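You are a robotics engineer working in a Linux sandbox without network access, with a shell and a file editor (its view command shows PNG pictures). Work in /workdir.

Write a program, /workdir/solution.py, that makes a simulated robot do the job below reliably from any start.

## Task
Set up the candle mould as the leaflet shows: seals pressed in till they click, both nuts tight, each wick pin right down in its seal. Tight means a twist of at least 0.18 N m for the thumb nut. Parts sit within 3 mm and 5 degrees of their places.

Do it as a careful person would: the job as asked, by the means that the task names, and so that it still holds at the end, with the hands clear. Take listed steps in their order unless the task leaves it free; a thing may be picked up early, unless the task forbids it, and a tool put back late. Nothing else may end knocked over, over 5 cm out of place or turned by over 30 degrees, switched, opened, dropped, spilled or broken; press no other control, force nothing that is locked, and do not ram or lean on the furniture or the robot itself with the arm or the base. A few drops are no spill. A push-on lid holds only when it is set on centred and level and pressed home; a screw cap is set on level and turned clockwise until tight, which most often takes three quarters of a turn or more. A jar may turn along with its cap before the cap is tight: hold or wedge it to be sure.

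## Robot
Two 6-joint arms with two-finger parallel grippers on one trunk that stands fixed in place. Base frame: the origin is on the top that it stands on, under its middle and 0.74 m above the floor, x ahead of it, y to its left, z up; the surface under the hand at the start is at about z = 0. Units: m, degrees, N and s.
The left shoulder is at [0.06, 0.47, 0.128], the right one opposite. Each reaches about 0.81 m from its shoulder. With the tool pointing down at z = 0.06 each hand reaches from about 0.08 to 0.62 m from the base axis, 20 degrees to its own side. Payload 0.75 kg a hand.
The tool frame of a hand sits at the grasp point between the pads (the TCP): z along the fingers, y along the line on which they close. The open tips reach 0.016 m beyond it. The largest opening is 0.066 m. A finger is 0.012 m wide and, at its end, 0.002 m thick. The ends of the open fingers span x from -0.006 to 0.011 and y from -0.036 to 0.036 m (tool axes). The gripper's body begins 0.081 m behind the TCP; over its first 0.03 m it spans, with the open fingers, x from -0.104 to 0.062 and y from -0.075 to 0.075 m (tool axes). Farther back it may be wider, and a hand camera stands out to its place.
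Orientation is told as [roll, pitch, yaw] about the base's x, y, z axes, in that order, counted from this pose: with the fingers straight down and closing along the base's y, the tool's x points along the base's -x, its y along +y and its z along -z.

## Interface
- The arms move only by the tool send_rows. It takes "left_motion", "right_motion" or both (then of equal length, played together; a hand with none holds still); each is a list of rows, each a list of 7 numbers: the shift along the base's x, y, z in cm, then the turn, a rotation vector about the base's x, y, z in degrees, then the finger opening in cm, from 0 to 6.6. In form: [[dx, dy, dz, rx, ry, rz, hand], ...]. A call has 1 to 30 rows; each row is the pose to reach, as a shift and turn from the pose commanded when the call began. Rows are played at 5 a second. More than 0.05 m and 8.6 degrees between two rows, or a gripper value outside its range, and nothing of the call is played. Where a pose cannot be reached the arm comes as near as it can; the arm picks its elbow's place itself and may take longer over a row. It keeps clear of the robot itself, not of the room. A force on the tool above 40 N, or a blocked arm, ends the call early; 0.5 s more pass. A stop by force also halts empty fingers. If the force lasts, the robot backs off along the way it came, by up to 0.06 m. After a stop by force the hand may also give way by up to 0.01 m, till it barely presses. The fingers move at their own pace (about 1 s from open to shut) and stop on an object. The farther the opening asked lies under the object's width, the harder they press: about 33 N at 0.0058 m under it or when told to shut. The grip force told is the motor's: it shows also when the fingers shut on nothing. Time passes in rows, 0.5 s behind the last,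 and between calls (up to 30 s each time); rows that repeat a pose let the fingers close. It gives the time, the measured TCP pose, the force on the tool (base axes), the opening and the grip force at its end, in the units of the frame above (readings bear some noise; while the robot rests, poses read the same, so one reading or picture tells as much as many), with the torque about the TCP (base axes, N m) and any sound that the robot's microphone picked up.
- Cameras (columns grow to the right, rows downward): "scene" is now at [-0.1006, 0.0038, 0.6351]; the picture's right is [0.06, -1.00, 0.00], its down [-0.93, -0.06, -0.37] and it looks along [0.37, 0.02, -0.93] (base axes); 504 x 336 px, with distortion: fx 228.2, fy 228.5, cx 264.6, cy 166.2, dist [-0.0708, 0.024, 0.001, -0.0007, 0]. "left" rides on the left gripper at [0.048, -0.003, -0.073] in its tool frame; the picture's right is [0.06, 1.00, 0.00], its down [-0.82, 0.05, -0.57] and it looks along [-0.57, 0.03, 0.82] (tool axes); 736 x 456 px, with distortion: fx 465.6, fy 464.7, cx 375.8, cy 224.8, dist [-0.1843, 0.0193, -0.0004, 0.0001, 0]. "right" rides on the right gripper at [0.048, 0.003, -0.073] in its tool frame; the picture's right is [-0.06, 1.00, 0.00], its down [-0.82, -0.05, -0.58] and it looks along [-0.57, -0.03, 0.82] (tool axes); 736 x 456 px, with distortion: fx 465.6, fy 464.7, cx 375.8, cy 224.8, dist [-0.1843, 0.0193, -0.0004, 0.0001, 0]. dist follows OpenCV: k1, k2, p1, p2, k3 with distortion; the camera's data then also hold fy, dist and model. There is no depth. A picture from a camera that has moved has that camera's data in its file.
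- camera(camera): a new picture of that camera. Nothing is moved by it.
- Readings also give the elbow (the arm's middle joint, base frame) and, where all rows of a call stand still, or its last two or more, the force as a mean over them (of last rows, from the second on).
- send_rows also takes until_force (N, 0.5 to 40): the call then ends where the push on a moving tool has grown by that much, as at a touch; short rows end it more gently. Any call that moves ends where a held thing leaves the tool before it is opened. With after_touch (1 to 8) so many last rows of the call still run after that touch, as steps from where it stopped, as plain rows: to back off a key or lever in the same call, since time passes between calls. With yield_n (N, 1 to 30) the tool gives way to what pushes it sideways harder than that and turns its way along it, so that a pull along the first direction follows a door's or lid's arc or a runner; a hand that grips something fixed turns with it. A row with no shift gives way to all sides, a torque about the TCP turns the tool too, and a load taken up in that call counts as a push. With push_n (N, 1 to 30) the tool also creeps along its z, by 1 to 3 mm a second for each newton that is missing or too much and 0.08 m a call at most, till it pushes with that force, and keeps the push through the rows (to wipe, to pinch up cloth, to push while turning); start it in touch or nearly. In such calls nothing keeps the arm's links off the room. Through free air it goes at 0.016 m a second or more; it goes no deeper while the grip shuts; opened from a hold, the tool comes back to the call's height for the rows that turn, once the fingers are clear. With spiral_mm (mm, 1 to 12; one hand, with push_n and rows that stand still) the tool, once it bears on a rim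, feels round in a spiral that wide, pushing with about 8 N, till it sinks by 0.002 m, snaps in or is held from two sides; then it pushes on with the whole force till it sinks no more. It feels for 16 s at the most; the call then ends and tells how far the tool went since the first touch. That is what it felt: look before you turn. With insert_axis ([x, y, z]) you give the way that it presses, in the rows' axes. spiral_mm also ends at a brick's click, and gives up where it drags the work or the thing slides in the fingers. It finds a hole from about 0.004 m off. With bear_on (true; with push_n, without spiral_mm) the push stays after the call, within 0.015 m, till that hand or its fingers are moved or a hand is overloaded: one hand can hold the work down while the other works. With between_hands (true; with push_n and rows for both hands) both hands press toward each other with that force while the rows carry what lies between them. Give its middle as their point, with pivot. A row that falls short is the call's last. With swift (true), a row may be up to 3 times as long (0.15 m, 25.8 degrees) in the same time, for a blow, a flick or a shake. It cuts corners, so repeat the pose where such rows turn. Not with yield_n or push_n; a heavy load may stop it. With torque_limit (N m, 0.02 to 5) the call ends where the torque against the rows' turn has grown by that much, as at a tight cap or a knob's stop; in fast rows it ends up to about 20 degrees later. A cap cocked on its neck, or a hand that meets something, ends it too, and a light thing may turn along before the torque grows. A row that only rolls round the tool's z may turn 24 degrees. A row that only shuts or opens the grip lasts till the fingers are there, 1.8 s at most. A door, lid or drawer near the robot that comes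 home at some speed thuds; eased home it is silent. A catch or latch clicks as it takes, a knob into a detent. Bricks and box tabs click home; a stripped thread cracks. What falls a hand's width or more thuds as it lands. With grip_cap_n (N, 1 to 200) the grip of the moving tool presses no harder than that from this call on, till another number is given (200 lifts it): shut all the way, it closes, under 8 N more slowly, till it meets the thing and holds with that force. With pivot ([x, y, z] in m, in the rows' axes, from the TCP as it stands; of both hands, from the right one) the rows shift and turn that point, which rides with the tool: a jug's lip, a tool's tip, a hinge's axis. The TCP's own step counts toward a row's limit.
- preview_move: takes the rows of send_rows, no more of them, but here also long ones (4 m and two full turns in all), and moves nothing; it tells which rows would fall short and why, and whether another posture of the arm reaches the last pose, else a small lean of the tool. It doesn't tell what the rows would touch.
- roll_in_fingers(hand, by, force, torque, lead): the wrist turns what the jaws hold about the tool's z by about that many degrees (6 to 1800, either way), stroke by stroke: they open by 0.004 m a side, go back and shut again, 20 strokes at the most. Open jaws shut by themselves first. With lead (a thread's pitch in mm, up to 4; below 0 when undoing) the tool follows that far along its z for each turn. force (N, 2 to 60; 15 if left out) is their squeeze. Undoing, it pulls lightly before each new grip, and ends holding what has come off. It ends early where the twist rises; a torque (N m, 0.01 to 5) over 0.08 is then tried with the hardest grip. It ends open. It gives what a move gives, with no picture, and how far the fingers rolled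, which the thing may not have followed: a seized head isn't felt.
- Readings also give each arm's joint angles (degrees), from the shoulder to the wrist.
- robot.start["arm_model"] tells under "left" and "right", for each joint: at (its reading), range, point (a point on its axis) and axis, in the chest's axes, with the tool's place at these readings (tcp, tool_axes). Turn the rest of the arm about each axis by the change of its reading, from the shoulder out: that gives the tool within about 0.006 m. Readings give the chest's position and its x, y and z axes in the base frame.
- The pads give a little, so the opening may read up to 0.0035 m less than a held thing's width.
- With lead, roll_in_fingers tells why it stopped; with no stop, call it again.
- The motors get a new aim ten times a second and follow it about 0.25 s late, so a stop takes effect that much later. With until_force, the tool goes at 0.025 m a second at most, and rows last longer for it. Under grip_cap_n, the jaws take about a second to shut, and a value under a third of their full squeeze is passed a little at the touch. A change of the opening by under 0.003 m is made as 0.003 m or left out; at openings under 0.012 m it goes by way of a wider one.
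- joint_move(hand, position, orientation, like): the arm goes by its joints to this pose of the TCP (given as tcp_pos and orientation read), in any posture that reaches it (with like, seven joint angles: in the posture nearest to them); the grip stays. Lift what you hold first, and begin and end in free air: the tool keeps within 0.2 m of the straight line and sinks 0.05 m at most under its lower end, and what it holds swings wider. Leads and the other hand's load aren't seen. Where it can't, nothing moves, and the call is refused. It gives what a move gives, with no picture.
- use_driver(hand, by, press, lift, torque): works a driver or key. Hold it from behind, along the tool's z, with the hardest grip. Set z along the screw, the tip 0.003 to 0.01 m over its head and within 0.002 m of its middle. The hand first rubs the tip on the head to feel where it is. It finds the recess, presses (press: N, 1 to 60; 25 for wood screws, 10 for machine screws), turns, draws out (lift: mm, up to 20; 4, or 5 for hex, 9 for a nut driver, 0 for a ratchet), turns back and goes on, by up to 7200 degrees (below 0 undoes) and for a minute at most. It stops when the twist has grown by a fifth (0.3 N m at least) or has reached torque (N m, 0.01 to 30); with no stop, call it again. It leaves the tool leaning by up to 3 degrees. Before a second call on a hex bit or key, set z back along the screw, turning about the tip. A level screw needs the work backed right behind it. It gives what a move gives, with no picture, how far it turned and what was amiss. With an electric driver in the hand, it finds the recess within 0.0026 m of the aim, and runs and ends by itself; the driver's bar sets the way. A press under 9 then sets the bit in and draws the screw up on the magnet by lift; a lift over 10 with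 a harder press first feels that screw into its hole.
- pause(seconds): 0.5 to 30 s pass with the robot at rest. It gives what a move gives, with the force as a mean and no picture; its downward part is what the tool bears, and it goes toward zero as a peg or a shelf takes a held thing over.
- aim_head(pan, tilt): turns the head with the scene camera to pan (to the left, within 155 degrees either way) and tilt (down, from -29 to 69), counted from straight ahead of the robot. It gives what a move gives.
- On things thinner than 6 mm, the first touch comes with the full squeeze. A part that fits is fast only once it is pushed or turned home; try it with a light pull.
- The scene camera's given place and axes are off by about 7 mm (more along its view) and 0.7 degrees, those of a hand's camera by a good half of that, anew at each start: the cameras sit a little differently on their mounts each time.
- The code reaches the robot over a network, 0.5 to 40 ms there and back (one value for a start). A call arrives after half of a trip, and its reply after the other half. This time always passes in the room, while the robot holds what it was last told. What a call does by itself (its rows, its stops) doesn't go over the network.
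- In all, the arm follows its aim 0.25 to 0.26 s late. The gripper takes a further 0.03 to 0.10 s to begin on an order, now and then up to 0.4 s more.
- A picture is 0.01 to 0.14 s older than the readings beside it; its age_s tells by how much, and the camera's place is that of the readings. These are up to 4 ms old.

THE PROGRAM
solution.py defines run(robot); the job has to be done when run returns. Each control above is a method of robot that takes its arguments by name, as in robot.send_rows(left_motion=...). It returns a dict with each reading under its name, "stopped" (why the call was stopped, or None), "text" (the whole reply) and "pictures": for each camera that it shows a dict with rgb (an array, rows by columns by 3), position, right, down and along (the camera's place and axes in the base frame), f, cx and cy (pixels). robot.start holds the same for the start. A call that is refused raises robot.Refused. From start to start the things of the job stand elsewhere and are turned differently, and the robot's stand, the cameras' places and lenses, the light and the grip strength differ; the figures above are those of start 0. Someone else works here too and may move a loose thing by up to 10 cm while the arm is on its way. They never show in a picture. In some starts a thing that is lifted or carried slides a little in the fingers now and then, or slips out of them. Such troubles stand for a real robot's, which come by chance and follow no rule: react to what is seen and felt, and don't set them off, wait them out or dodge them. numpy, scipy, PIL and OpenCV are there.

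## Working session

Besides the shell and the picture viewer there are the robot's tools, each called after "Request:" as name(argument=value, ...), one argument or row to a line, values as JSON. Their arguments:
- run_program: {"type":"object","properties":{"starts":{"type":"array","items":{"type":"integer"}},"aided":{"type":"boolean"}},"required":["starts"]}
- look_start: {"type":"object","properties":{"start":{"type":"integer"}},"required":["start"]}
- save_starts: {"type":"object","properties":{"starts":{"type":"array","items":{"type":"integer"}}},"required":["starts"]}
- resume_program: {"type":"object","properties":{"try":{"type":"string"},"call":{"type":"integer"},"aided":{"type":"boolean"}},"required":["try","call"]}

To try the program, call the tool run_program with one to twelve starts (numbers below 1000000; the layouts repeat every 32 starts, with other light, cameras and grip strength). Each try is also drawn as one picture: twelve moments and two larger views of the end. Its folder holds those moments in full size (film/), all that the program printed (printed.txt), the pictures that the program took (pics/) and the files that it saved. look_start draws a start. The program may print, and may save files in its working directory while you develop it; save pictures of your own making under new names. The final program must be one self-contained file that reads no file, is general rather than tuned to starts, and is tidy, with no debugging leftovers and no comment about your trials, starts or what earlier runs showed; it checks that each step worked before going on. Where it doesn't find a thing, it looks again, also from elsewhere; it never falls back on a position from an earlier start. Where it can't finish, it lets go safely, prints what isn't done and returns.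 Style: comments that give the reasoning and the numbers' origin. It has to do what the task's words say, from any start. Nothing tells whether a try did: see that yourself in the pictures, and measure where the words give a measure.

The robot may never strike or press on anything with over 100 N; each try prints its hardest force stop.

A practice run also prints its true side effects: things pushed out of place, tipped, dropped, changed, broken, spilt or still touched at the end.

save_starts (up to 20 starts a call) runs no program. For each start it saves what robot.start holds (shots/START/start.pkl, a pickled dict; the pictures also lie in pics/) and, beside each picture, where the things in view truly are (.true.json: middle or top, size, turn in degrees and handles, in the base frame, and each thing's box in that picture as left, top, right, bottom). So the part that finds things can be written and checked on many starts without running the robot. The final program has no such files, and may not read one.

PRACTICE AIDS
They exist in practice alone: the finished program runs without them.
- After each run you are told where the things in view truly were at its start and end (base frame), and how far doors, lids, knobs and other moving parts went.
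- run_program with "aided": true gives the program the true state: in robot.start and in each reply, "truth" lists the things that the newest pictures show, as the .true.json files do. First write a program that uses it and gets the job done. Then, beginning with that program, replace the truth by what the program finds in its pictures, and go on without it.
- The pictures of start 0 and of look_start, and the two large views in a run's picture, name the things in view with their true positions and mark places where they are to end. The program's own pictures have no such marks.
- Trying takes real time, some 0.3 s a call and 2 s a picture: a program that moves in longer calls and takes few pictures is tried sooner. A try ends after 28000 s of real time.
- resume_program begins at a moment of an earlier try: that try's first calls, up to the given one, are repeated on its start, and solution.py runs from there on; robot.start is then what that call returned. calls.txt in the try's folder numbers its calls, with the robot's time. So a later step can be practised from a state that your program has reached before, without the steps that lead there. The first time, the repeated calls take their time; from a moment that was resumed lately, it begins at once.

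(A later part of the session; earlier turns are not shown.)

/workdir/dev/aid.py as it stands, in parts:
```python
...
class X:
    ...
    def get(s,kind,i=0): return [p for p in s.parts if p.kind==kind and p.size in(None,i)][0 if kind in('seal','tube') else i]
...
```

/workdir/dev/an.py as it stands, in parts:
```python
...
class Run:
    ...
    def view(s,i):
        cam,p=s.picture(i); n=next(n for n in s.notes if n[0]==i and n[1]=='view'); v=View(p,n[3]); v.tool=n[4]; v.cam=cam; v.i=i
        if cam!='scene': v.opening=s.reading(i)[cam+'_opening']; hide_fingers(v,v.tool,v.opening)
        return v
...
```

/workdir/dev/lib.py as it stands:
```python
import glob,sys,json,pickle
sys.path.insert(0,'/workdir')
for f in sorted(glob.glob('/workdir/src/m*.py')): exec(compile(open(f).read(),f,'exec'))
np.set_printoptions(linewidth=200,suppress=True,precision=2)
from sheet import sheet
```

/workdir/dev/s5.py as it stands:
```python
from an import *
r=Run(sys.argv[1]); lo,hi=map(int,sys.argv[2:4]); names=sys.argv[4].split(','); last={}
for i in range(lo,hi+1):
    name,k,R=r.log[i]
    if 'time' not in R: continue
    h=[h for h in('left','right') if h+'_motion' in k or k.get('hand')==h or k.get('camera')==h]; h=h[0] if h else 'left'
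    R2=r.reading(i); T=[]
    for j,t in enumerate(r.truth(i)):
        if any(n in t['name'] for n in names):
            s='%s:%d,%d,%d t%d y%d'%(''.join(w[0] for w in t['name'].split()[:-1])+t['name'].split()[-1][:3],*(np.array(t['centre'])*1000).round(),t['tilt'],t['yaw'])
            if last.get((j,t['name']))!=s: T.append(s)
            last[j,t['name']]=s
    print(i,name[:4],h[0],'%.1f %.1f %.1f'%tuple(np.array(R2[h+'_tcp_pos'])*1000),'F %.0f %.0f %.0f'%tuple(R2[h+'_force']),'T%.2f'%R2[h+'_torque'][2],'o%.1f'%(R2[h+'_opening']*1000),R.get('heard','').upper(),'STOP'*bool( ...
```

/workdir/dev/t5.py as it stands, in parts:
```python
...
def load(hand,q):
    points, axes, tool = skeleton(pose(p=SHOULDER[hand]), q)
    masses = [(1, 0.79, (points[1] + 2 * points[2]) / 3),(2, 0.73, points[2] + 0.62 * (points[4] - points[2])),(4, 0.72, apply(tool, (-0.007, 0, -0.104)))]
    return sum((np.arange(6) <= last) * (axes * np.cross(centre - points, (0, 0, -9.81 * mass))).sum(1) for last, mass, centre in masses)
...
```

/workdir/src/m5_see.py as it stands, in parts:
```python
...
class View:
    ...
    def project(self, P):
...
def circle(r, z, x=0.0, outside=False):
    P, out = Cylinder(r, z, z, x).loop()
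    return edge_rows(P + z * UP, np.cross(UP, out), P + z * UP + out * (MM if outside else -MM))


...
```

```bash
cd /workdir/dev && python3 an.py 027_start12 578 705 | cut -c1-170 | head -90; python3 s5.py 027_start12 585 625 'wick pin' | cut -c1-200; cat o1.py
```

```text
== 582 1020s plan pin cost 1.1 True left -60 [ 0.3  -0.08  0.04]
585 1027s measure pin flip 0 sup 0.87 n 33 moved (-0.9 0.7 0.3|0.0 -0.0 0.0) err [-0.9 -0.9 -0.3] tilt 0.0/1
590 1036s settle 3 (0.0 -0.8 -4.2|0.2 0.1 -0.9)
591 1037s grip pin short 1.6 F 33
596 1052s grasp sup 0.91 n 42 (0.5 -0.6 -1.0|0.0 -0.4 0.0) err [-0.1 -1.   1.7] tilt 0.6/2
596 1052s grasp sup 0.87 n 42 (-0.7 -0.6 1.4|0.1 -3.6 0.2) err [ 0.9  0.5 -0.5] tilt 2.7/2
596 1052s local sup 0.80 n 73 (1.6 0.5 -0.3|-0.0 0.0 0.1)
600 1059s settle 3 (3.2 1.0 -2.8|0.2 -1.3 -1.1)
601 1061s stage 91 (0.5 -1.2 6.5|-0.3 1.1 1.2) [0.3, 1.4, 3.6] 
== 603 1062s plan pin cost 0.7 True left -60 [ 0.3  -0.08  0.04]
605 1064s grasp sup 0.88 n 42 (0.0 -0.0 0.0|-0.1 -0.1 -0.1) err [ 0.2 -0.5  1.2] tilt 1.2/1
605 1064s grasp sup 0.90 n 42 (-1.0 0.0 1.8|0.0 -2.4 0.0) err [ 0.9  0.6 -0.5] tilt 1.6/1
605 1064s local sup 0.80 n 67 (1.5 0.7 -0.2|-0.0 0.0 0.1)
609 1071s settle 3 (1.8 1.7 -0.7|0.1 -1.3 -1.1)
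610 1072s stage 91 (1.3 -1.3 8.8|-0.6 0.8 1.2) [7.5, -10.6, -0.1] 
614 1081s mould (-0.5 0.2 -0.2|0.0 -0.0 0.4) sup 0.65 n 359
== 616 1085s plan pin cost 0.7 True left -60 [ 0.3  -0.08  0.04]
618 1089s grasp sup 0.89 n 41 (-0.3 -0.0 -0.1|-0.0 -0.1 -0.1) err [ 0.5 -0.4  1.8] tilt 1.1/1
618 1089s grasp sup 0.88 n 42 (-1.3 0.1 1.7|0.0 -2.2 0.0) err [1.  0.5 0.2] tilt 1.4/1
618 1089s local sup 0.79 n 69 (1.5 0.7 -0.0|-0.0 0.0 -0.0)
622 1096s settle 3 (0.6 2.9 -7.8|0.6 -1.0 -1.1)
623 1098s stage 91 (1.1 -1.1 8.6|-0.7 0.8 1.2) [12.2, -14.9, 2.5] 
== 625 1100s plan pin cost 0.7 True left -60 [ 0.3  -0.08  0.04]
627 1101s grasp sup 0.89 n 41 (-0.0 0.0 0.1|-0.0 -0.1 -0.1) err [ 0.6 -0.4  1.7] tilt 0.9/1
627 1101s grasp sup 0.87 n 42 (-0.6 0.0 1.2|-0.0 -1.4 -0.0) err [1.  0.2 0.8] tilt 0.8/1
627 1101s local sup 0.80 n 68 (1.5 0.6 -0.2|-0.0 0.0 -0.0)
631 1108s settle 3 (2.8 1.3 -0.6|-0.0 -1.3 -1.1)
632 1110s stage 91 (1.2 -1.6 -1.0|0.0 1.2 1.1) [8.0, -7.8, 4.3] 
633 1112s stage 69 (0.5 -0.4 9.7|-0.6 0.8 0.9) [12.4, -14.2, 1.5] 
637 1122s mould (-0.4 0.0 -0.2|0.0 -0.0 0.2) sup 0.63 n 357
== 639 1126s plan pin cost 0.6 True left -60 [ 0.3  -0.08  0.04]
641 1130s grasp sup 0.86 n 41 (-0.0 -0.0 -0.6|0.0 -0.2 0.0) err [-0.  -1.7  1.8] tilt 0.8/2
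641 1130s grasp sup 0.85 n 42 (-1.6 0.1 2.2|0.1 -4.0 0.2) err [ 1.1  0.2 -0.7] tilt 3.1/2
641 1130s local sup 0.78 n 63 (1.3 0.5 -0.2|-0.0 0.0 -0.2)
645 1137s settle 3 (1.5 1.5 -1.4|0.2 -0.9 -1.0)
646 1139s stage 91 (1.0 -2.3 4.6|-0.5 0.9 1.1) [4.3, -4.7, 4.1] 
== 648 1141s plan pin cost 0.7 True left -60 [ 0.3  -0.08  0.04]
650 1142s grasp sup 0.88 n 41 (-0.1 -0.0 0.3|0.1 -0.1 0.2) err [-0.  -1.2  1.6] tilt 1.0/1
650 1142s grasp sup 0.89 n 43 (-1.4 0.1 2.6|0.2 -2.9 0.4) err [ 0.8  0.1 -0.4] tilt 1.9/1
650 1142s local sup 0.80 n 67 (1.4 0.5 -0.1|-0.0 0.0 -0.0)
654 1149s settle 3 (2.6 1.0 -3.2|0.0 -1.4 -1.0)
655 1151s stage 91 (0.4 -0.8 10.3|-0.7 0.8 1.2) [11.3, -14.0, 3.7] 
659 1160s mould (-0.3 0.6 -0.2|0.1 -0.0 0.2) sup 0.64 n 357
== 661 1163s plan pin cost 0.7 True left -60 [ 0.3  -0.08  0.04]
663 1168s grasp sup 0.89 n 41 (-0.3 0.0 -0.0|-0.0 -0.1 -0.1) err [-0.4 -0.5  1.6] tilt 1.2/2
663 1168s grasp sup 0.90 n 42 (-1.1 0.1 1.4|-0.0 -1.8 -0.0) err [0.1 0.3 0.3] tilt 0.9/2
663 1168s local sup 0.80 n 62 (1.0 0.4 -0.1|-0.0 0.0 -0.1)
667 1175s settle 3 (2.3 1.2 -2.1|-0.1 -1.4 -1.0)
668 1177s stage 91 (0.3 -0.8 10.0|-0.5 0.9 1.1) [11.2, -15.5, 3.3] 
== 670 1178s plan pin cost 0.7 True left -60 [ 0.3  -0.08  0.04]
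672 1180s grasp sup 0.88 n 41 (-0.1 0.0 0.1|-0.0 -0.1 -0.1) err [ 0.4 -1.3  1.3] tilt 1.2/2
672 1180s grasp sup 0.89 n 42 (-1.3 0.0 2.5|-0.0 -3.0 -0.0) err [ 1.2  0.1 -0.8] tilt 2.2/2
672 1180s local sup 0.77 n 65 (1.2 0.0 -0.2|-0.0 0.0 -0.2)
676 1187s settle 3 (2.5 0.2 -0.6|-0.2 -1.4 -1.1)
677 1188s stage 91 (1.2 -1.6 4.2|-0.2 1.0 1.0) [4.0, -2.3, 5.0] 
681 1197s mould (-0.1 0.2 -0.0|0.1 -0.0 0.1) sup 0.65 n 358
== 683 1201s plan pin cost 0.7 True left -60 [ 0.3  -0.08  0.04]
685 1206s grasp sup 0.89 n 41 (-0.1 -0.1 -0.5|-0.0 -0.2 -0.1) err [ 0.4 -1.7  1.6] tilt 0.9/2
685 1206s grasp sup 0.92 n 42 (-1.4 0.0 2.0|0.0 -3.4 0.1) err [ 1.3 -0.1 -0.5] tilt 2.6/2
685 1206s local sup 0.80 n 65 (1.2 0.4 -0.2|-0.0 0.0 -0.1)
689 1212s settle 3 (3.2 0.4 -1.0|-0.1 -1.5 -1.1)
690 1214s stage 91 (0.7 -1.9 4.1|-0.3 1.1 0.9) [4.3, -3.5, 4.2] 
== 692 1216s plan pin cost 0.7 True left -60 [ 0.3  -0.08  0.04]
694 1217s grasp sup 0.89 n 41 (-0.2 0.0 0.5|0.0 -0.0 0.0) err [-0.4 -1.   2. ] tilt 1.0/1
694 1217s grasp sup 0.91 n 43 (-1.3 0.1 2.5|0.1 -2.4 0.1) err [0.3 0.1 0.2] tilt 1.6/1
694 1217s local sup 0.77 n 66 (1.2 0.0 -0.2|-0.0 0.0 -0.1)
698 1224s settle 3 (2.4 1.0 -2.7|-0.0 -1.3 -1.3)
699 1226s stage 91 (1.2 -2.0 5.1|-0.2 1.4 1.5) [-0.6, 0.1, 2.2] 
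703 1235s mould (0.1 -0.1 -0.3|0.0 -0.0 0.1) sup 0.64 n 357
586 send l 427.0 239.4 182.1 F 0 -0 3 T-0.13 o30.4   wpin:436,285,72 t1 y-90 | wpin:436,240,72 t1 y-90 | wpin:436,195,72 t1 y-90
587 send l 426.7 240.5 137.2 F -1 -2 4 T0.31 o30.4   
588 send l 425.2 240.9 133.4 F -1 1 -0 T-0.17 o30.4   
589 send l 426.4 241.3 134.2 F 2 -1 1 T-0.18 o30.4   
590 send l 425.8 241.4 133.1 F -1 -1 1 T0.20 o30.4   
591 send l 426.1 241.2 133.5 F 1 -0 0 T-0.13 o12.4   
592 send l 428.2 240.5 181.1 F 3 -1 -7 T-0.35 o12.4   wpin:437,239,120 t2 y-90
593 send l 357.2 169.4 197.2 F -5 6 -2 T0.01 o12.4   wpin:387,119,170 t73 y16
594 send l 294.9 -8.1 292.8 F -7 8 -4 T0.23 o12.4   wpin:315,-13,229 t24 y137
595 send l 308.3 -74.2 295.0 F 16 -17 6 T-0.25 o12.4   wpin:304,-81,228 t2 y149
597 send l 310.0 -74.2 280.8 F 16 -18 5 T-0.29 o12.4   wpin:305,-81,214 t2 y149
598 send l 309.0 -73.8 278.3 F 14 -16 3 T-0.13 o12.4   wpin:304,-80,211 t2 y149
599 send l 308.5 -73.7 277.9 F 15 -16 4 T-0.31 o12.4   wpin:303,-80,211 t2 y149
600 send l 308.3 -73.5 277.2 F 9 -10 1 T-0.28 o12.4   wpin:303,-80,210 t2 y149
601 send l 309.4 -74.3 269.0 F 0 1 4 T-0.25 o12.4   wpin:304,-81,202 t2 y149
602 send l 308.4 -74.4 293.6 F -12 14 -6 T0.30 o12.4   wpin:303,-82,227 t1 y149
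604 send l 307.3 -74.6 291.4 F 16 -19 5 T-0.28 o12.4   wpin:302,-82,224 t1 y149
606 send l 310.8 -74.3 277.1 F 0 -0 2 T-0.12 o12.4   wpin:306,-81,210 t2 y149
607 send l 309.3 -74.6 275.2 F -5 6 -2 T0.32 o12.4   wpin:304,-81,208 t2 y149
608 send l 310.7 -74.1 279.9 F -3 3 -2 T-0.15 o12.4   wpin:306,-81,213 t1 y149
609 send l 309.7 -74.2 275.2 F 5 -5 3 T0.04 o12.4   wpin:304,-81,208 t2 y149
610 send l 310.1 -74.1 271.4 F 8 -11 -0 T0.20 o12.4   wpin:305,-81,205 t1 y149
611 send l 309.7 -74.6 294.0 F -13 14 -7 T0.31 o12.4   wpin:305,-82,227 t1 y149
612 send l 303.7 472.1 328.9 F 9 -1 6 T0.04 o12.4   wpin:356,474,291 t62 y90
613 send r 211.5 -85.2 280.1 F -4 -11 -5 T0.03 o66.0   wpin:355,474,291 t62 y90
615 send r 309.8 -459.4 328.8 F 8 1 7 T-0.06 o66.0   
617 send l 306.3 -75.6 293.3 F 8 -10 0 T0.12 o12.4   wpin:301,-83,226 t1 y149
619 send l 310.8 -73.1 281.7 F 13 -15 2 T-0.02 o12.4   wpin:305,-80,215 t1 y149
620 send l 310.4 -72.4 279.7 F 16 -17 3 T0.12 o12.4   wpin:305,-79,212 t2 y149
621 send l 309.1 -72.1 279.0 F 13 -13 2 T-0.20 o12.4   wpin:304,-78,212 t2 y149
622 send l 310.9 -73.0 282.7 F -6 6 -1 T0.12 o12.4   wpin:306,-80,215 t1 y149
623 send l 310.6 -72.7 271.6 F 12 -15 2 T0.08 o12.4   wpin:306,-79,204 t1 y149
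624 send l 310.0 -72.8 294.0 F -11 13 -6 T0.30 o12.4   wpin:305,-80,227 t1 y149
from ds import *
def overlay(v,parts,others,zoom=2,crop=None):
    im=cv2.resize((255*(v.rgb[:,:,::-1]/255.)**.75).astype(np.uint8),None,fx=zoom,fy=zoom,interpolation=cv2.INTER_CUBIC)
    e,_=edges_in(v,parts,others); pts=[]
    for cue,rows in e:
        uv=v.project(rows[:,:3]); pts.append(uv)
        for p in (uv+.5)*zoom-.5: cv2.circle(im,(int(p[0]*4),int(p[1]*4)),5,{'any':(255,0,255),'dark':(0,0,255)}.get(cue,(0,255,0)),-1,cv2.LINE_AA,2)
    if crop:
        c=np.vstack(pts).mean(0)*zoom if crop is True else np.array(crop)*zoom
        x,y=int(np.clip(c[0]-368,0,im.shape[1]-736)),int(np.clip(c[1]-228,0,im.shape[0]-456)); im=im[y:y+456,x:x+736]
    cv2.putText(im,str(v.i),(4,20),0,.7,(0,255,255),2)
    return im
if __name__=='__main__':
    want=[int(x) for x in sys.argv[2].split(',')]; ims=[]
    for v,P in views_of(sys.argv[1]):
        if v.i in want:
            for p in P:
                if p.kind in('pan','bridge') and abs(wrap(yaw_of(p.pose)+np.pi/2))>2: p.pose=p.pose@pose(about_z(np.pi))
            print(v.i,[(p.name,(p.pose[:3,3]/MM).round(1).tolist(),round(yaw_of(p.pose)/DEG,1)) for p in P if p.placed or p.held or p.kind=='base'])
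            ims.append(overlay(v,[p for p in P if p.placed or p.held or p.kind=='base'],P,2,True))
    sheet(ims,2,'/workdir/v/a.png',1)
```

```bash
cd /workdir/dev && cat > p1.py <<'E'
from ds import *
r=Run('027_start12'); ims=[]
for i in (596,605,641):
    v=r.view(i); n=[n for n in r.notes if n[0]==i and n[1]=='grasp']
    im=(255*(v.rgb[:,:,::-1]/255.)**.75).astype(np.uint8)
    c=v.project(n[0][6][:3,3]); x,y=int(c[0]),int(c[1]); print(c)
    z=cv2.resize(im[max(y-35,0):y+41,x-46:x+46],None,fx=6,fy=6,interpolation=cv2.INTER_CUBIC)
    for k,m in enumerate(n):
        p=(v.project(m[6][:3,3])-(x-46,max(y-35,0))+.5)*6; cv2.circle(z,(int(p[0]),int(p[1])),3,(0,0,255) if k==0 else (255,0,0),-1)
    ims.append(np.hstack([im,cv2.resize(z,(552,456))]))
cv2.imwrite('/workdir/v/a.png',np.vstack(ims))
E
python3 - <<'E'
import sys; sys.path.insert(0,'/workdir/dev')
from an import *
r=Run('027_start12'); n=[n for n in r.notes if n[1]=='grasp'][-1]; print(len(n))
E
python3 p1.py
```

```text
7
[357.78 324.71]
[358.27 325.16]
[358.68 328.46]
```

View /workdir/v/a.png

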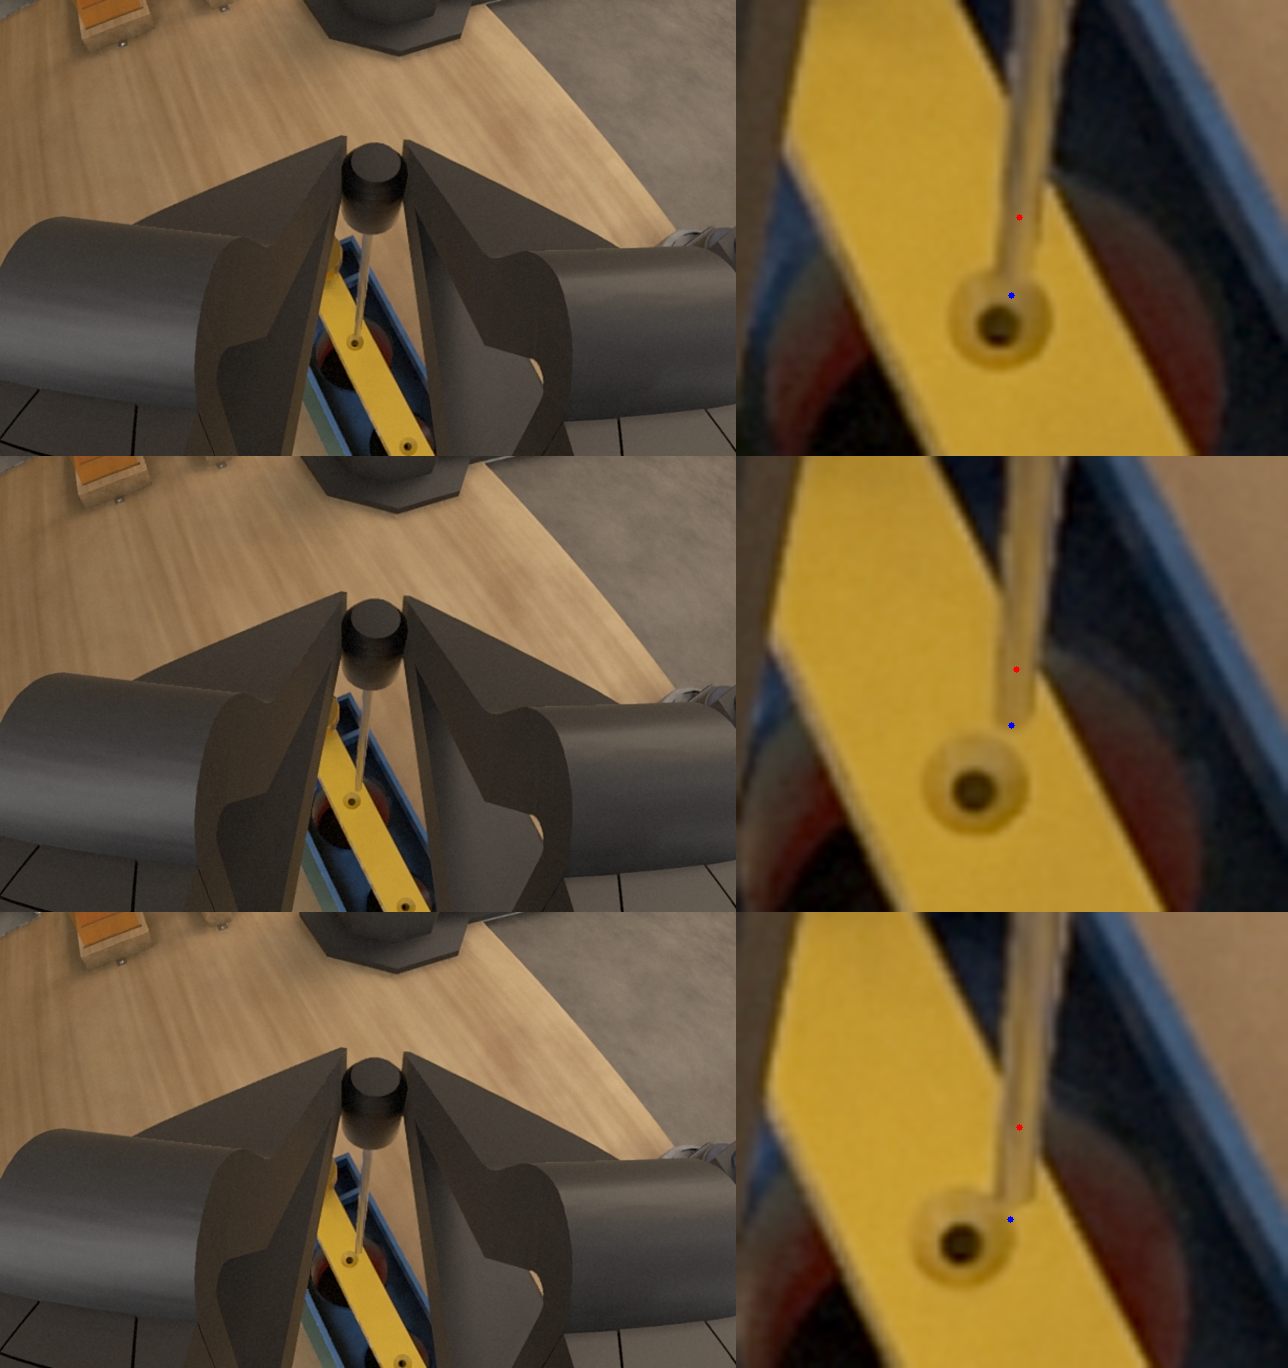

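```bash
cd /workdir/dev && cat > d1.py <<'E'
from an import *
for d in sorted(glob.glob('/workdir/runs/*')):
    name=d.split('/')[-1]
    try: log=pickle.load(open(d+'/log.pkl','rb'))
    except Exception: continue
    if isinstance(log,tuple): log=log[0]
    if not isinstance(log,list): continue
    ev=[]; grips=0; prev={}
    for i,e in enumerate(log):
        R=e[2]
        if not isinstance(R,dict): continue
        for h in('left','right'):
            if h+'_grip_force' in R:
                g=R[h+'_grip_force']>15
                if g and not prev.get(h): grips+=1; F=R[h+'_grip_force']
                prev[h]=g
        s=R.get('stopped') or ''
        if (s and 'torque' not in s and 'force' not in s) or 'thud' in str(R.get('heard')): ev.append((i,s[:60],R.get('heard')))
    print(name,len(log),'grips',grips,'F',F if grips else None,ev)
E
python3 d1.py | cut -c1-300
```

```text
006_start3 36 grips 0 F None []
007_start3 120 grips 1 F 26.1 []
008_start3 189 grips 0 F None []
008_start36 189 grips 0 F None []
009_start3 6 grips 0 F None []
009_start40 6 grips 0 F None []
010_start3 903 grips 0 F None []
011_start3 160 grips 0 F None []
011_start40 133 grips 0 F None []
012_start3 27 grips 1 F 25.2 []
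013_start3 226 grips 6 F 32.7 []
014_start3 129 grips 5 F 33.2 []
015_start3 63 grips 2 F 32.7 []
016_start3 31 grips 1 F 32.8 []
017_start3 78 grips 5 F 33.3 []
018_start3 39 grips 1 F 33.2 []
019_start3 20 grips 1 F 23.0 []
020_start0 44 grips 0 F None []
020_start1 42 grips 0 F None []
020_start12 42 grips 0 F None []
020_start14 44 grips 0 F None []
020_start20 42 grips 0 F None []
020_start25 42 grips 0 F None []
020_start30 42 grips 0 F None []
020_start4 42 grips 0 F None []
020_start7 42 grips 0 F None []
020_start8 42 grips 0 F None []
021_start12 221 grips 4 F 31.8 []
021_start3 1047 grips 10 F 25.6 [(351, '', 'thud')]
022_start3 46 grips 0 F None []
023_start3 148 grips 0 F None []
024_start3 163 grips 0 F None []
025_start1 79 grips 1 F 33.7 []
025_start12 85 grips 1 F 32.8 []
025_start3 101 grips 1 F 32.8 []
025_start4 88 grips 0 F None []
025_start7 83 grips 0 F None []
026_start12 315 grips 0 F None []
026_start3 362 grips 0 F None []
027_start1 361 grips 11 F 24.4 [(331, '', 'thud')]
027_start12 705 grips 30 F 33.0 []
027_start4 287 grips 7 F 32.8 [(238, 'stopped in row 5 (right hand): the held thing left the tool;', None)]
027_start7 428 grips 19 F 33.4 [(379, 'stopped in row 6 (right hand): the held thing left the tool;', None)]
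028_start12 17 grips 1 F 32.3 [(15, 'it has come off its thread and is still held', None), (16, 'the jaws are shut, and hold nothing', None)]
```

```bash
cd /workdir/dev && for s in 1 4 7; do echo == $s; cat ../runs/027_start$s/printed.txt | cut -c1-200; done; python3 an.py 027_start7 360 428 settle | cut -c1-170; python3 s5.py 027_start7 372 384 nut,bridge,pan | cut -c1-250; python3 s5.py 027_start1 318 334 nut | cut -c1-200; grep -n thud -B3 ../runs/021_start3/printed.txt | cut -c1-200
```

```text
== 1
small seal: the fingers did not close on the small seal
small seal: the small seal was not where it had been seen
  [331] heard thud
nut: the nut does not sit right
nut: no grip gets the nut to its seat
nut: no grip gets the nut to its seat
nut: no grip gets the nut to its seat
nut: no grip gets the nut to its seat
nut: no grip gets the nut to its seat
nut: no grip gets the nut to its seat
nut: no grip gets the nut to its seat
nut: no grip gets the nut to its seat
nut: no grip gets the nut to its seat
Stopped: the nut could not be put in. Not done: nut, nut, pin, pin, pin.
real 1289 cpu 237 calls 361
== 4
  [232] stopped in row 5 (right hand): the force on the tool passed its limit at 40 N (the readings are from after the stop); the commanded pose is now the me
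pan: the right arm was stopped
  [235] stopped in row 4 (right hand): the force on the tool passed its limit at 40 N (the readings are from after the stop); the commanded pose is now the me
pan: the right arm was stopped
  [238] stopped in row 5 (right hand): the held thing left the tool; the commanded pose is now the measured one
pan: the right arm was stopped
Stopped: not found: pan. Not done: pan, bridge, nut, nut, pin, pin, pin.
real 1014 cpu 180 calls 287
== 7
bridge: the bridge was not where it had been seen
  [321] heard pop
nut: the nut does not sit right
  [379] stopped in row 6 (right hand): the held thing left the tool; the commanded pose is now the measured one
nut: the right arm was stopped
Stopped: not found: nut. Not done: nut, nut, pin, pin, pin.
real 1435 cpu 159 calls 428
367 697s mould (-0.2 1.0 1.0|0.0 0.2 -0.0) sup 0.62 n 228
367 697s seated nut sup 0.72 n 62 (0.3 0.9 -1.2|-0.0 -0.0 -0.0)
367 697s trouble the nut does not sit right
== 370 701s plan nut cost 7.6 True right 0 [ 0.31 -0.03  0.15]
372 705s measure nut flip 0 sup 0.58 n 75 moved (1.0 -1.7 4.2|-0.0 -0.0 -0.0) err [ 0.1 -2.   4. ] tilt 0.0/0
378 715s grip nut short 1.7 F 33
379 717s trouble the right arm was stopped
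385 727s find missing ['nut'] hints []
388 736s find missing ['nut'] hints []
392 747s find missing ['nut'] hints []
396 757s find missing ['nut'] hints []
398 764s find missing ['nut'] hints []
401 772s find missing ['nut'] hints []
404 781s find missing ['nut'] hints []
407 790s find missing ['nut'] hints []
409 797s find missing ['nut'] hints []
413 808s find missing ['nut'] hints []
415 815s find missing ['nut'] hints []
417 821s find missing ['nut'] hints []
421 834s find missing ['nut'] hints []
423 841s find missing ['nut'] hints []
426 852s find missing ['nut'] hints []
373 send r 310.8 -29.3 215.1 F 9 16 2 T0.00 o44.0   ppan:306,70,113 t1 y-90 | wbri:306,69,132 t1 y-90 | tnut:442,-35,8 t0 y-1 | tnut:306,-28,146 t0 y-142
374 send r 311.3 -30.3 170.5 F 12 20 4 T-0.04 o44.0   
375 send r 311.3 -30.1 168.2 F 8 16 3 T0.01 o44.0   
376 send r 311.3 -30.2 166.8 F 8 16 3 T0.01 o44.0   
377 send r 311.1 -30.7 165.9 F 8 15 2 T0.03 o44.0   
378 send r 310.1 -29.8 165.5 F 11 20 4 T-0.01 o26.3   
379 send r 310.2 -28.8 197.0 F -4 -7 -4 T-0.03 o0.0  STOP ppan:304,70,113 t1 y-90 | wbri:304,69,132 t1 y-91 | tnut:303,-29,146 t0 y-141
380 paus l 298.8 463.0 321.4 F 2 -0 2 T0.05 o66.0   
381 send r 297.0 -473.6 330.0 F 8 0 6 T0.00 o0.0   
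382 join r 296.6 -474.7 320.6 F 6 0 6 T-0.07 o0.0   
384 send r 340.0 -72.2 277.0 F -11 -10 -7 T0.05 o66.0   
318 send r 419.7 -89.2 24.3 F -4 -5 -0 T0.03 o44.4   tnut:415,-85,8 t0 y163 | tnut:498,-328,8 t0 y39
319 send r 416.9 -91.0 21.6 F -1 -2 1 T-0.02 o44.4   
320 send r 416.5 -90.6 21.5 F 2 2 2 T0.02 o26.6   
321 send r 417.6 -90.4 68.3 F 0 0 -8 T-0.01 o26.6   tnut:416,-84,55 t0 y163
322 send r 306.6 -133.0 183.8 F 5 6 4 T-0.03 o26.6   tnut:304,-126,170 t1 y-178
324 send r 307.9 -133.1 177.5 F 10 13 2 T0.01 o26.6   tnut:306,-126,164 t0 y-179
325 send r 308.1 -133.6 168.4 F 3 2 8 T-0.03 o26.4   tnut:306,-126,155 t13 y-174
326 send r 307.9 -135.5 167.8 F 2 -0 10 T0.02 o26.2   tnut:305,-129,155 t9 y32
327 send r 307.9 -135.5 167.7 F 4 5 12 T-0.02 o26.2   tnut:305,-129,155 t8 y32
328 send r 308.5 -134.0 174.0 F 5 6 -3 T0.02 o26.2   tnut:306,-127,161 t7 y32
329 send r 308.5 -133.1 172.3 F 1 2 12 T0.05 o26.2   tnut:306,-126,160 t6 y33
330 send r 308.5 -133.2 172.2 F -0 -1 5 T-0.03 o26.2   tnut:306,-126,160 t5 y33
331 send r 308.3 -133.1 172.3 F -0 1 0 T-0.03 o35.2 THUD  tnut:513,-23,17 t97 y-171
332 send r 308.0 -134.3 170.1 F -2 -4 0 T-0.06 o35.2   tnut:508,-1,8 t180 y119
333 send r 308.3 -134.1 169.0 F -2 -2 -0 T0.00 o35.2   
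334 send r 307.1 -134.2 171.5 F 11 13 4 T0.02 o35.2   
1-large seal: the large seal was not where it had been seen
2:  [351] heard thud
```

```bash
cd /workdir/dev && python3 s5.py 027_start7 248 366 nut | cut -c1-200 | grep -E 'tnut|STOP|POP|SNAP'; python3 s5.py 027_start4 218 240 pan,base | cut -c1-200;  python3 an.py 027_start4 205 240 | cut -c1-170
```

```text
251 send r 405.0 -103.7 64.2 F -4 -5 3 T0.00 o43.6   tnut:442,-35,8 t0 y-1 | tnut:400,-102,8 t0 y-12
255 send r 404.2 -106.1 19.2 F 1 2 7 T-0.01 o26.9   tnut:400,-103,8 t0 y-12
256 send r 403.9 -106.2 64.2 F 2 -0 -8 T0.01 o26.9   tnut:400,-103,53 t0 y-12
257 send r 310.4 -29.8 184.1 F 12 21 6 T-0.02 o26.9   tnut:306,-28,173 t0 y30
259 send r 309.8 -28.2 172.6 F 11 21 4 T-0.02 o26.9   tnut:305,-26,162 t0 y30
260 send r 309.2 -28.2 174.0 F 7 13 -1 T0.04 o26.9   tnut:305,-26,164 t1 y31
261 send r 310.1 -27.3 174.7 F 6 11 0 T-0.02 o26.9   tnut:306,-25,164 t1 y31
262 send r 310.5 -29.0 171.6 F 10 20 4 T0.04 o26.9   tnut:306,-27,161 t0 y31
263 send r 310.5 -28.9 164.6 F 3 6 15 T-0.06 o26.9   tnut:305,-28,155 t0 y32
264 send r 309.0 -33.4 163.7 F 0 2 16 T0.04 o26.9   tnut:305,-28,154 t0 y-123
270 send r 308.7 -35.2 160.0 F -6 -13 -5 T0.00 o34.9   tnut:305,-28,154 t0 y-97
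271 send r 309.9 -34.7 157.4 F 6 10 4 T-0.03 o35.0   tnut:305,-28,154 t0 y-56
274 send r 309.5 -30.9 166.7 F 9 15 0 T0.02 o26.9   tnut:305,-28,154 t0 y-55
275 send r 308.8 -31.5 166.3 F 3 5 -0 T0.05 o26.9   tnut:305,-28,154 t0 y152
276 send r 309.1 -30.6 165.9 F 1 2 -4 T0.06 o26.9   tnut:305,-28,153 t0 y-2
284 send r 308.7 -31.7 165.6 F -0 -0 0 T0.05 o26.9   tnut:305,-28,153 t0 y-156
285 send r 308.8 -30.4 165.3 F 4 9 1 T0.02 o26.8   tnut:305,-28,152 t0 y50
292 send r 308.8 -31.6 164.3 F -4 -8 -1 T0.05 o26.2   tnut:305,-28,152 t0 y-104
293 send r 309.2 -30.4 164.1 F -0 -0 0 T0.07 o26.2   tnut:305,-28,151 t0 y102
300 send r 311.6 -29.7 162.8 F 2 2 2 T0.03 o26.2   tnut:305,-28,151 t0 y104
301 send r 309.0 -33.1 162.2 F -7 -12 2 T0.05 o26.2   tnut:307,-28,151 t0 y-49
302 send r 310.6 -28.7 161.7 F -0 -0 -0 T0.07 o26.2   tnut:307,-28,150 t0 y158
307 send r 310.8 -31.3 162.6 F 7 11 9 T-0.02 o26.4   tnut:307,-28,150 t0 y162
308 send r 310.2 -31.6 162.4 F -1 -3 1 T0.04 o26.3   tnut:307,-28,149 t0 y9
309 send r 310.6 -30.4 161.7 F -6 -13 -1 T0.03 o26.3   tnut:307,-28,149 t0 y-144
313 send r 310.9 -31.2 162.7 F 4 6 6 T-0.09 o26.3   tnut:307,-28,149 t0 y-139
314 send r 309.7 -31.9 162.0 F -3 -10 -0 T0.06 o26.3   tnut:307,-28,148 t0 y70
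315 send r 310.7 -30.1 161.7 F -2 -5 -0 T0.03 o26.2   tnut:307,-28,148 t0 y-83
319 send r 310.4 -31.2 161.5 F -5 -11 -0 T-0.05 o26.8   tnut:307,-28,148 t0 y-81
320 send r 310.4 -31.2 161.0 F 2 3 2 T0.03 o26.7   tnut:307,-28,147 t0 y126
321 send r 310.5 -31.0 160.5 F -4 -10 -0 T0.09 o26.7 POP  tnut:307,-28,147 t0 y-27
322 send r 309.1 -30.4 160.8 F -2 -6 -0 T0.02 o35.7 SNAP  
329 send r 310.0 -30.6 159.5 F -2 -5 -0 T-0.08 o26.9  STOP tnut:307,-28,147 t0 y-102
330 send r 310.0 -30.6 159.5 F -7 -13 -2 T0.09 o26.9   tnut:307,-28,147 t0 y-103
331 send r 310.0 -30.7 159.5 F 7 13 5 T0.09 o26.9   tnut:307,-28,147 t0 y-105
332 send r 310.0 -30.6 159.5 F -7 -14 -3 T0.10 o26.9   tnut:307,-28,147 t0 y-107
333 send r 310.0 -30.6 159.5 F -6 -14 -4 T0.12 o26.9   tnut:307,-28,147 t0 y-109
334 send r 310.0 -30.5 159.5 F -6 -11 -3 T0.10 o26.9   tnut:307,-28,147 t0 y-111
335 send r 310.0 -30.5 159.5 F -4 -9 0 T0.13 o26.9   tnut:307,-28,147 t0 y-112
336 send r 310.0 -30.5 159.5 F -8 -13 -2 T0.13 o26.9   tnut:307,-28,147 t0 y-114
337 send r 310.1 -30.5 159.5 F -4 -9 -1 T0.15 o26.9   tnut:307,-28,147 t0 y-116
338 send r 310.1 -30.5 159.5 F 2 3 1 T0.13 o26.9   tnut:306,-28,147 t0 y-118
339 send r 310.1 -30.5 159.5 F -4 -10 0 T0.10 o26.9   tnut:306,-28,147 t0 y-120
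340 send r 310.1 -30.5 159.5 F -4 -10 -0 T0.09 o26.9   tnut:306,-28,147 t0 y-122
341 send r 310.1 -30.5 159.5 F 2 0 -0 T0.13 o26.9   tnut:306,-28,147 t0 y-124
342 send r 310.1 -30.5 159.5 F -6 -10 -0 T0.10 o26.9   tnut:306,-28,147 t0 y-126
343 send r 310.1 -30.4 159.5 F -7 -14 -4 T0.16 o26.9   tnut:306,-28,147 t0 y-128
344 send r 310.2 -30.4 159.5 F -2 -4 0 T0.08 o26.9   tnut:306,-28,147 t0 y-130
345 send r 310.2 -30.4 159.5 F -5 -10 -1 T0.12 o26.9   tnut:306,-28,147 t0 y-132
346 send r 310.2 -30.4 159.5 F -5 -11 -0 T0.14 o26.9   tnut:306,-28,146 t0 y-134
347 send r 310.2 -30.4 159.5 F -5 -11 -0 T0.12 o26.9   tnut:306,-28,146 t0 y-136
348 send r 310.2 -30.4 159.5 F -3 -5 -0 T0.11 o26.9   tnut:306,-28,146 t0 y-138
349 send r 310.2 -30.4 159.5 F -2 -5 0 T0.12 o26.9   tnut:306,-28,146 t0 y-140
350 send r 310.2 -30.5 159.5 F 6 10 5 T0.09 o26.9   tnut:306,-28,146 t0 y-142
218 send r 258.7 -334.2 21.8 F 4 2 2 T0.11 o66.0   ppan:262,-337,11 t0 y-86 | apan:385,-560,44 t2 y0 | apan:385,-608,44 t2 y0 | mbas:305,-30,76 t0 y-90
219 send r 258.7 -334.3 21.7 F 5 4 3 T0.13 o57.9   ppan:262,-337,11 t0 y-87
220 send r 256.1 -332.8 65.3 F -0 1 -12 T-0.10 o57.9   ppan:260,-338,54 t1 y-86
221 send r 301.6 -30.3 189.5 F 9 14 3 T0.02 o57.9   ppan:305,-30,179 t0 y-89 | mbas:305,-30,76 t0 y-90
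224 send r 303.3 -30.4 172.4 F 2 3 3 T-0.02 o57.9   ppan:306,-30,163 t0 y-89 | mbas:305,-30,76 t0 y-90
225 send r 303.8 -30.6 171.1 F -8 -13 -7 T0.01 o57.9   ppan:307,-30,161 t1 y-89
226 send r 304.9 -29.1 174.3 F 12 20 1 T0.04 o57.9   ppan:308,-29,164 t1 y-89
227 send r 303.2 -30.6 173.8 F 6 11 -2 T-0.01 o57.9   ppan:306,-30,164 t1 y-89
228 send r 304.0 -29.7 163.1 F 12 21 3 T0.03 o57.9   ppan:307,-29,153 t6 y-89
229 send r 303.4 -29.2 159.3 F 7 12 14 T0.02 o57.9   ppan:307,-28,149 t8 y-89
230 send r 299.6 -28.1 167.4 F -15 -20 -26 T-0.05 o57.9   ppan:303,-27,156 t13 y-88 | mbas:302,-31,76 t0 y-88
232 send r 297.9 -29.2 167.1 F -6 -10 -9 T0.06 o57.9  STOP ppan:300,-29,155 t11 y-88 | mbas:300,-32,76 t0 y-87
233 paus l 300.9 469.3 322.3 F 1 1 2 T0.02 o54.7   ppan:300,-29,154 t11 y-87
235 send r 299.1 -29.7 171.2 F 4 6 5 T0.17 o57.8  STOP ppan:300,-30,150 t9 y-87
236 paus l 300.9 469.3 322.2 F 2 -0 2 T-0.02 o54.7   ppan:301,-30,149 t8 y-87
238 send r 301.1 -28.9 208.4 F -11 -20 -9 T-0.02 o0.0  STOP ppan:296,-30,148 t9 y-89
239 paus l 300.9 469.3 322.1 F 1 -0 2 T-0.05 o54.7   
240 send r 301.9 -461.0 330.0 F 9 -1 9 T0.05 o0.0   apan:385,-560,44 t2 y0
205 434s stage 0 (-0.3 -0.2 -2.0|0.1 -0.2 -0.3) [-2.0, 4.2, 10.6] 
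211 447s mould (-0.1 1.7 -1.3|0.1 -0.1 1.2) sup 0.48 n 173
211 447s seated large tube sup 0.99 n 52 (-1.3 -0.6 -1.8|0.1 -0.2 0.0)
== 213 447s plan pan cost 1.6 True right 0 [ 0.31 -0.03  0.1 ]
215 451s measure pan flip 0 sup 0.89 n 168 moved (0.3 0.4 0.0|0.0 -0.0 -0.0) err [-1.   0.7  0. ] tilt 0.0/0
215 451s measure pan flip 3 sup 0.51 n 166 moved (0.3 0.3 0.2|0.0 0.0 180.0) err [-1.   0.6  0.2] tilt 0.0/0
218 457s settle 1 (0.5 0.3 1.3|0.2 -0.1 -0.2)
219 458s grip pan short 0.1 F 33
222 464s grasp sup 0.90 n 116 (0.2 0.5 0.4|0.1 -0.3 0.1) err [-0.2 -0.2  0.6] tilt 0.4/0
222 464s grasp sup 0.91 n 113 (0.2 0.5 0.4|0.1 -0.3 0.1) err [-0.2 -0.2  0.6] tilt 0.4/0
222 464s local sup 0.00 n 0 (-0.0 0.0 0.0|-0.0 -0.0 -0.0)
223 464s gone 0.58 w 0.08 (-2.4 -0.1 -0.0|0.0 0.0 -1.3)
227 472s settle 3 (0.7 0.7 3.2|0.5 -0.3 -0.3)
228 473s stage 43 (0.2 0.4 -1.8|-0.4 0.0 -0.1) [12.1, 20.6, 3.1] 
229 475s stage 21 (-0.4 0.9 16.4|1.5 -0.9 -0.1) [7.0, 11.6, 14.3] 
== 231 477s plan pan cost 1.3 True right 0 [ 0.31 -0.03  0.1 ]
232 479s trouble the right arm was stopped
== 234 481s plan pan cost 4.3 True right 0 [ 0.31 -0.03  0.1 ]
235 482s trouble the right arm was stopped
== 237 484s plan pan cost 7.3 True right 0 [ 0.31 -0.03  0.1 ]
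238 486s trouble the right arm was stopped
```

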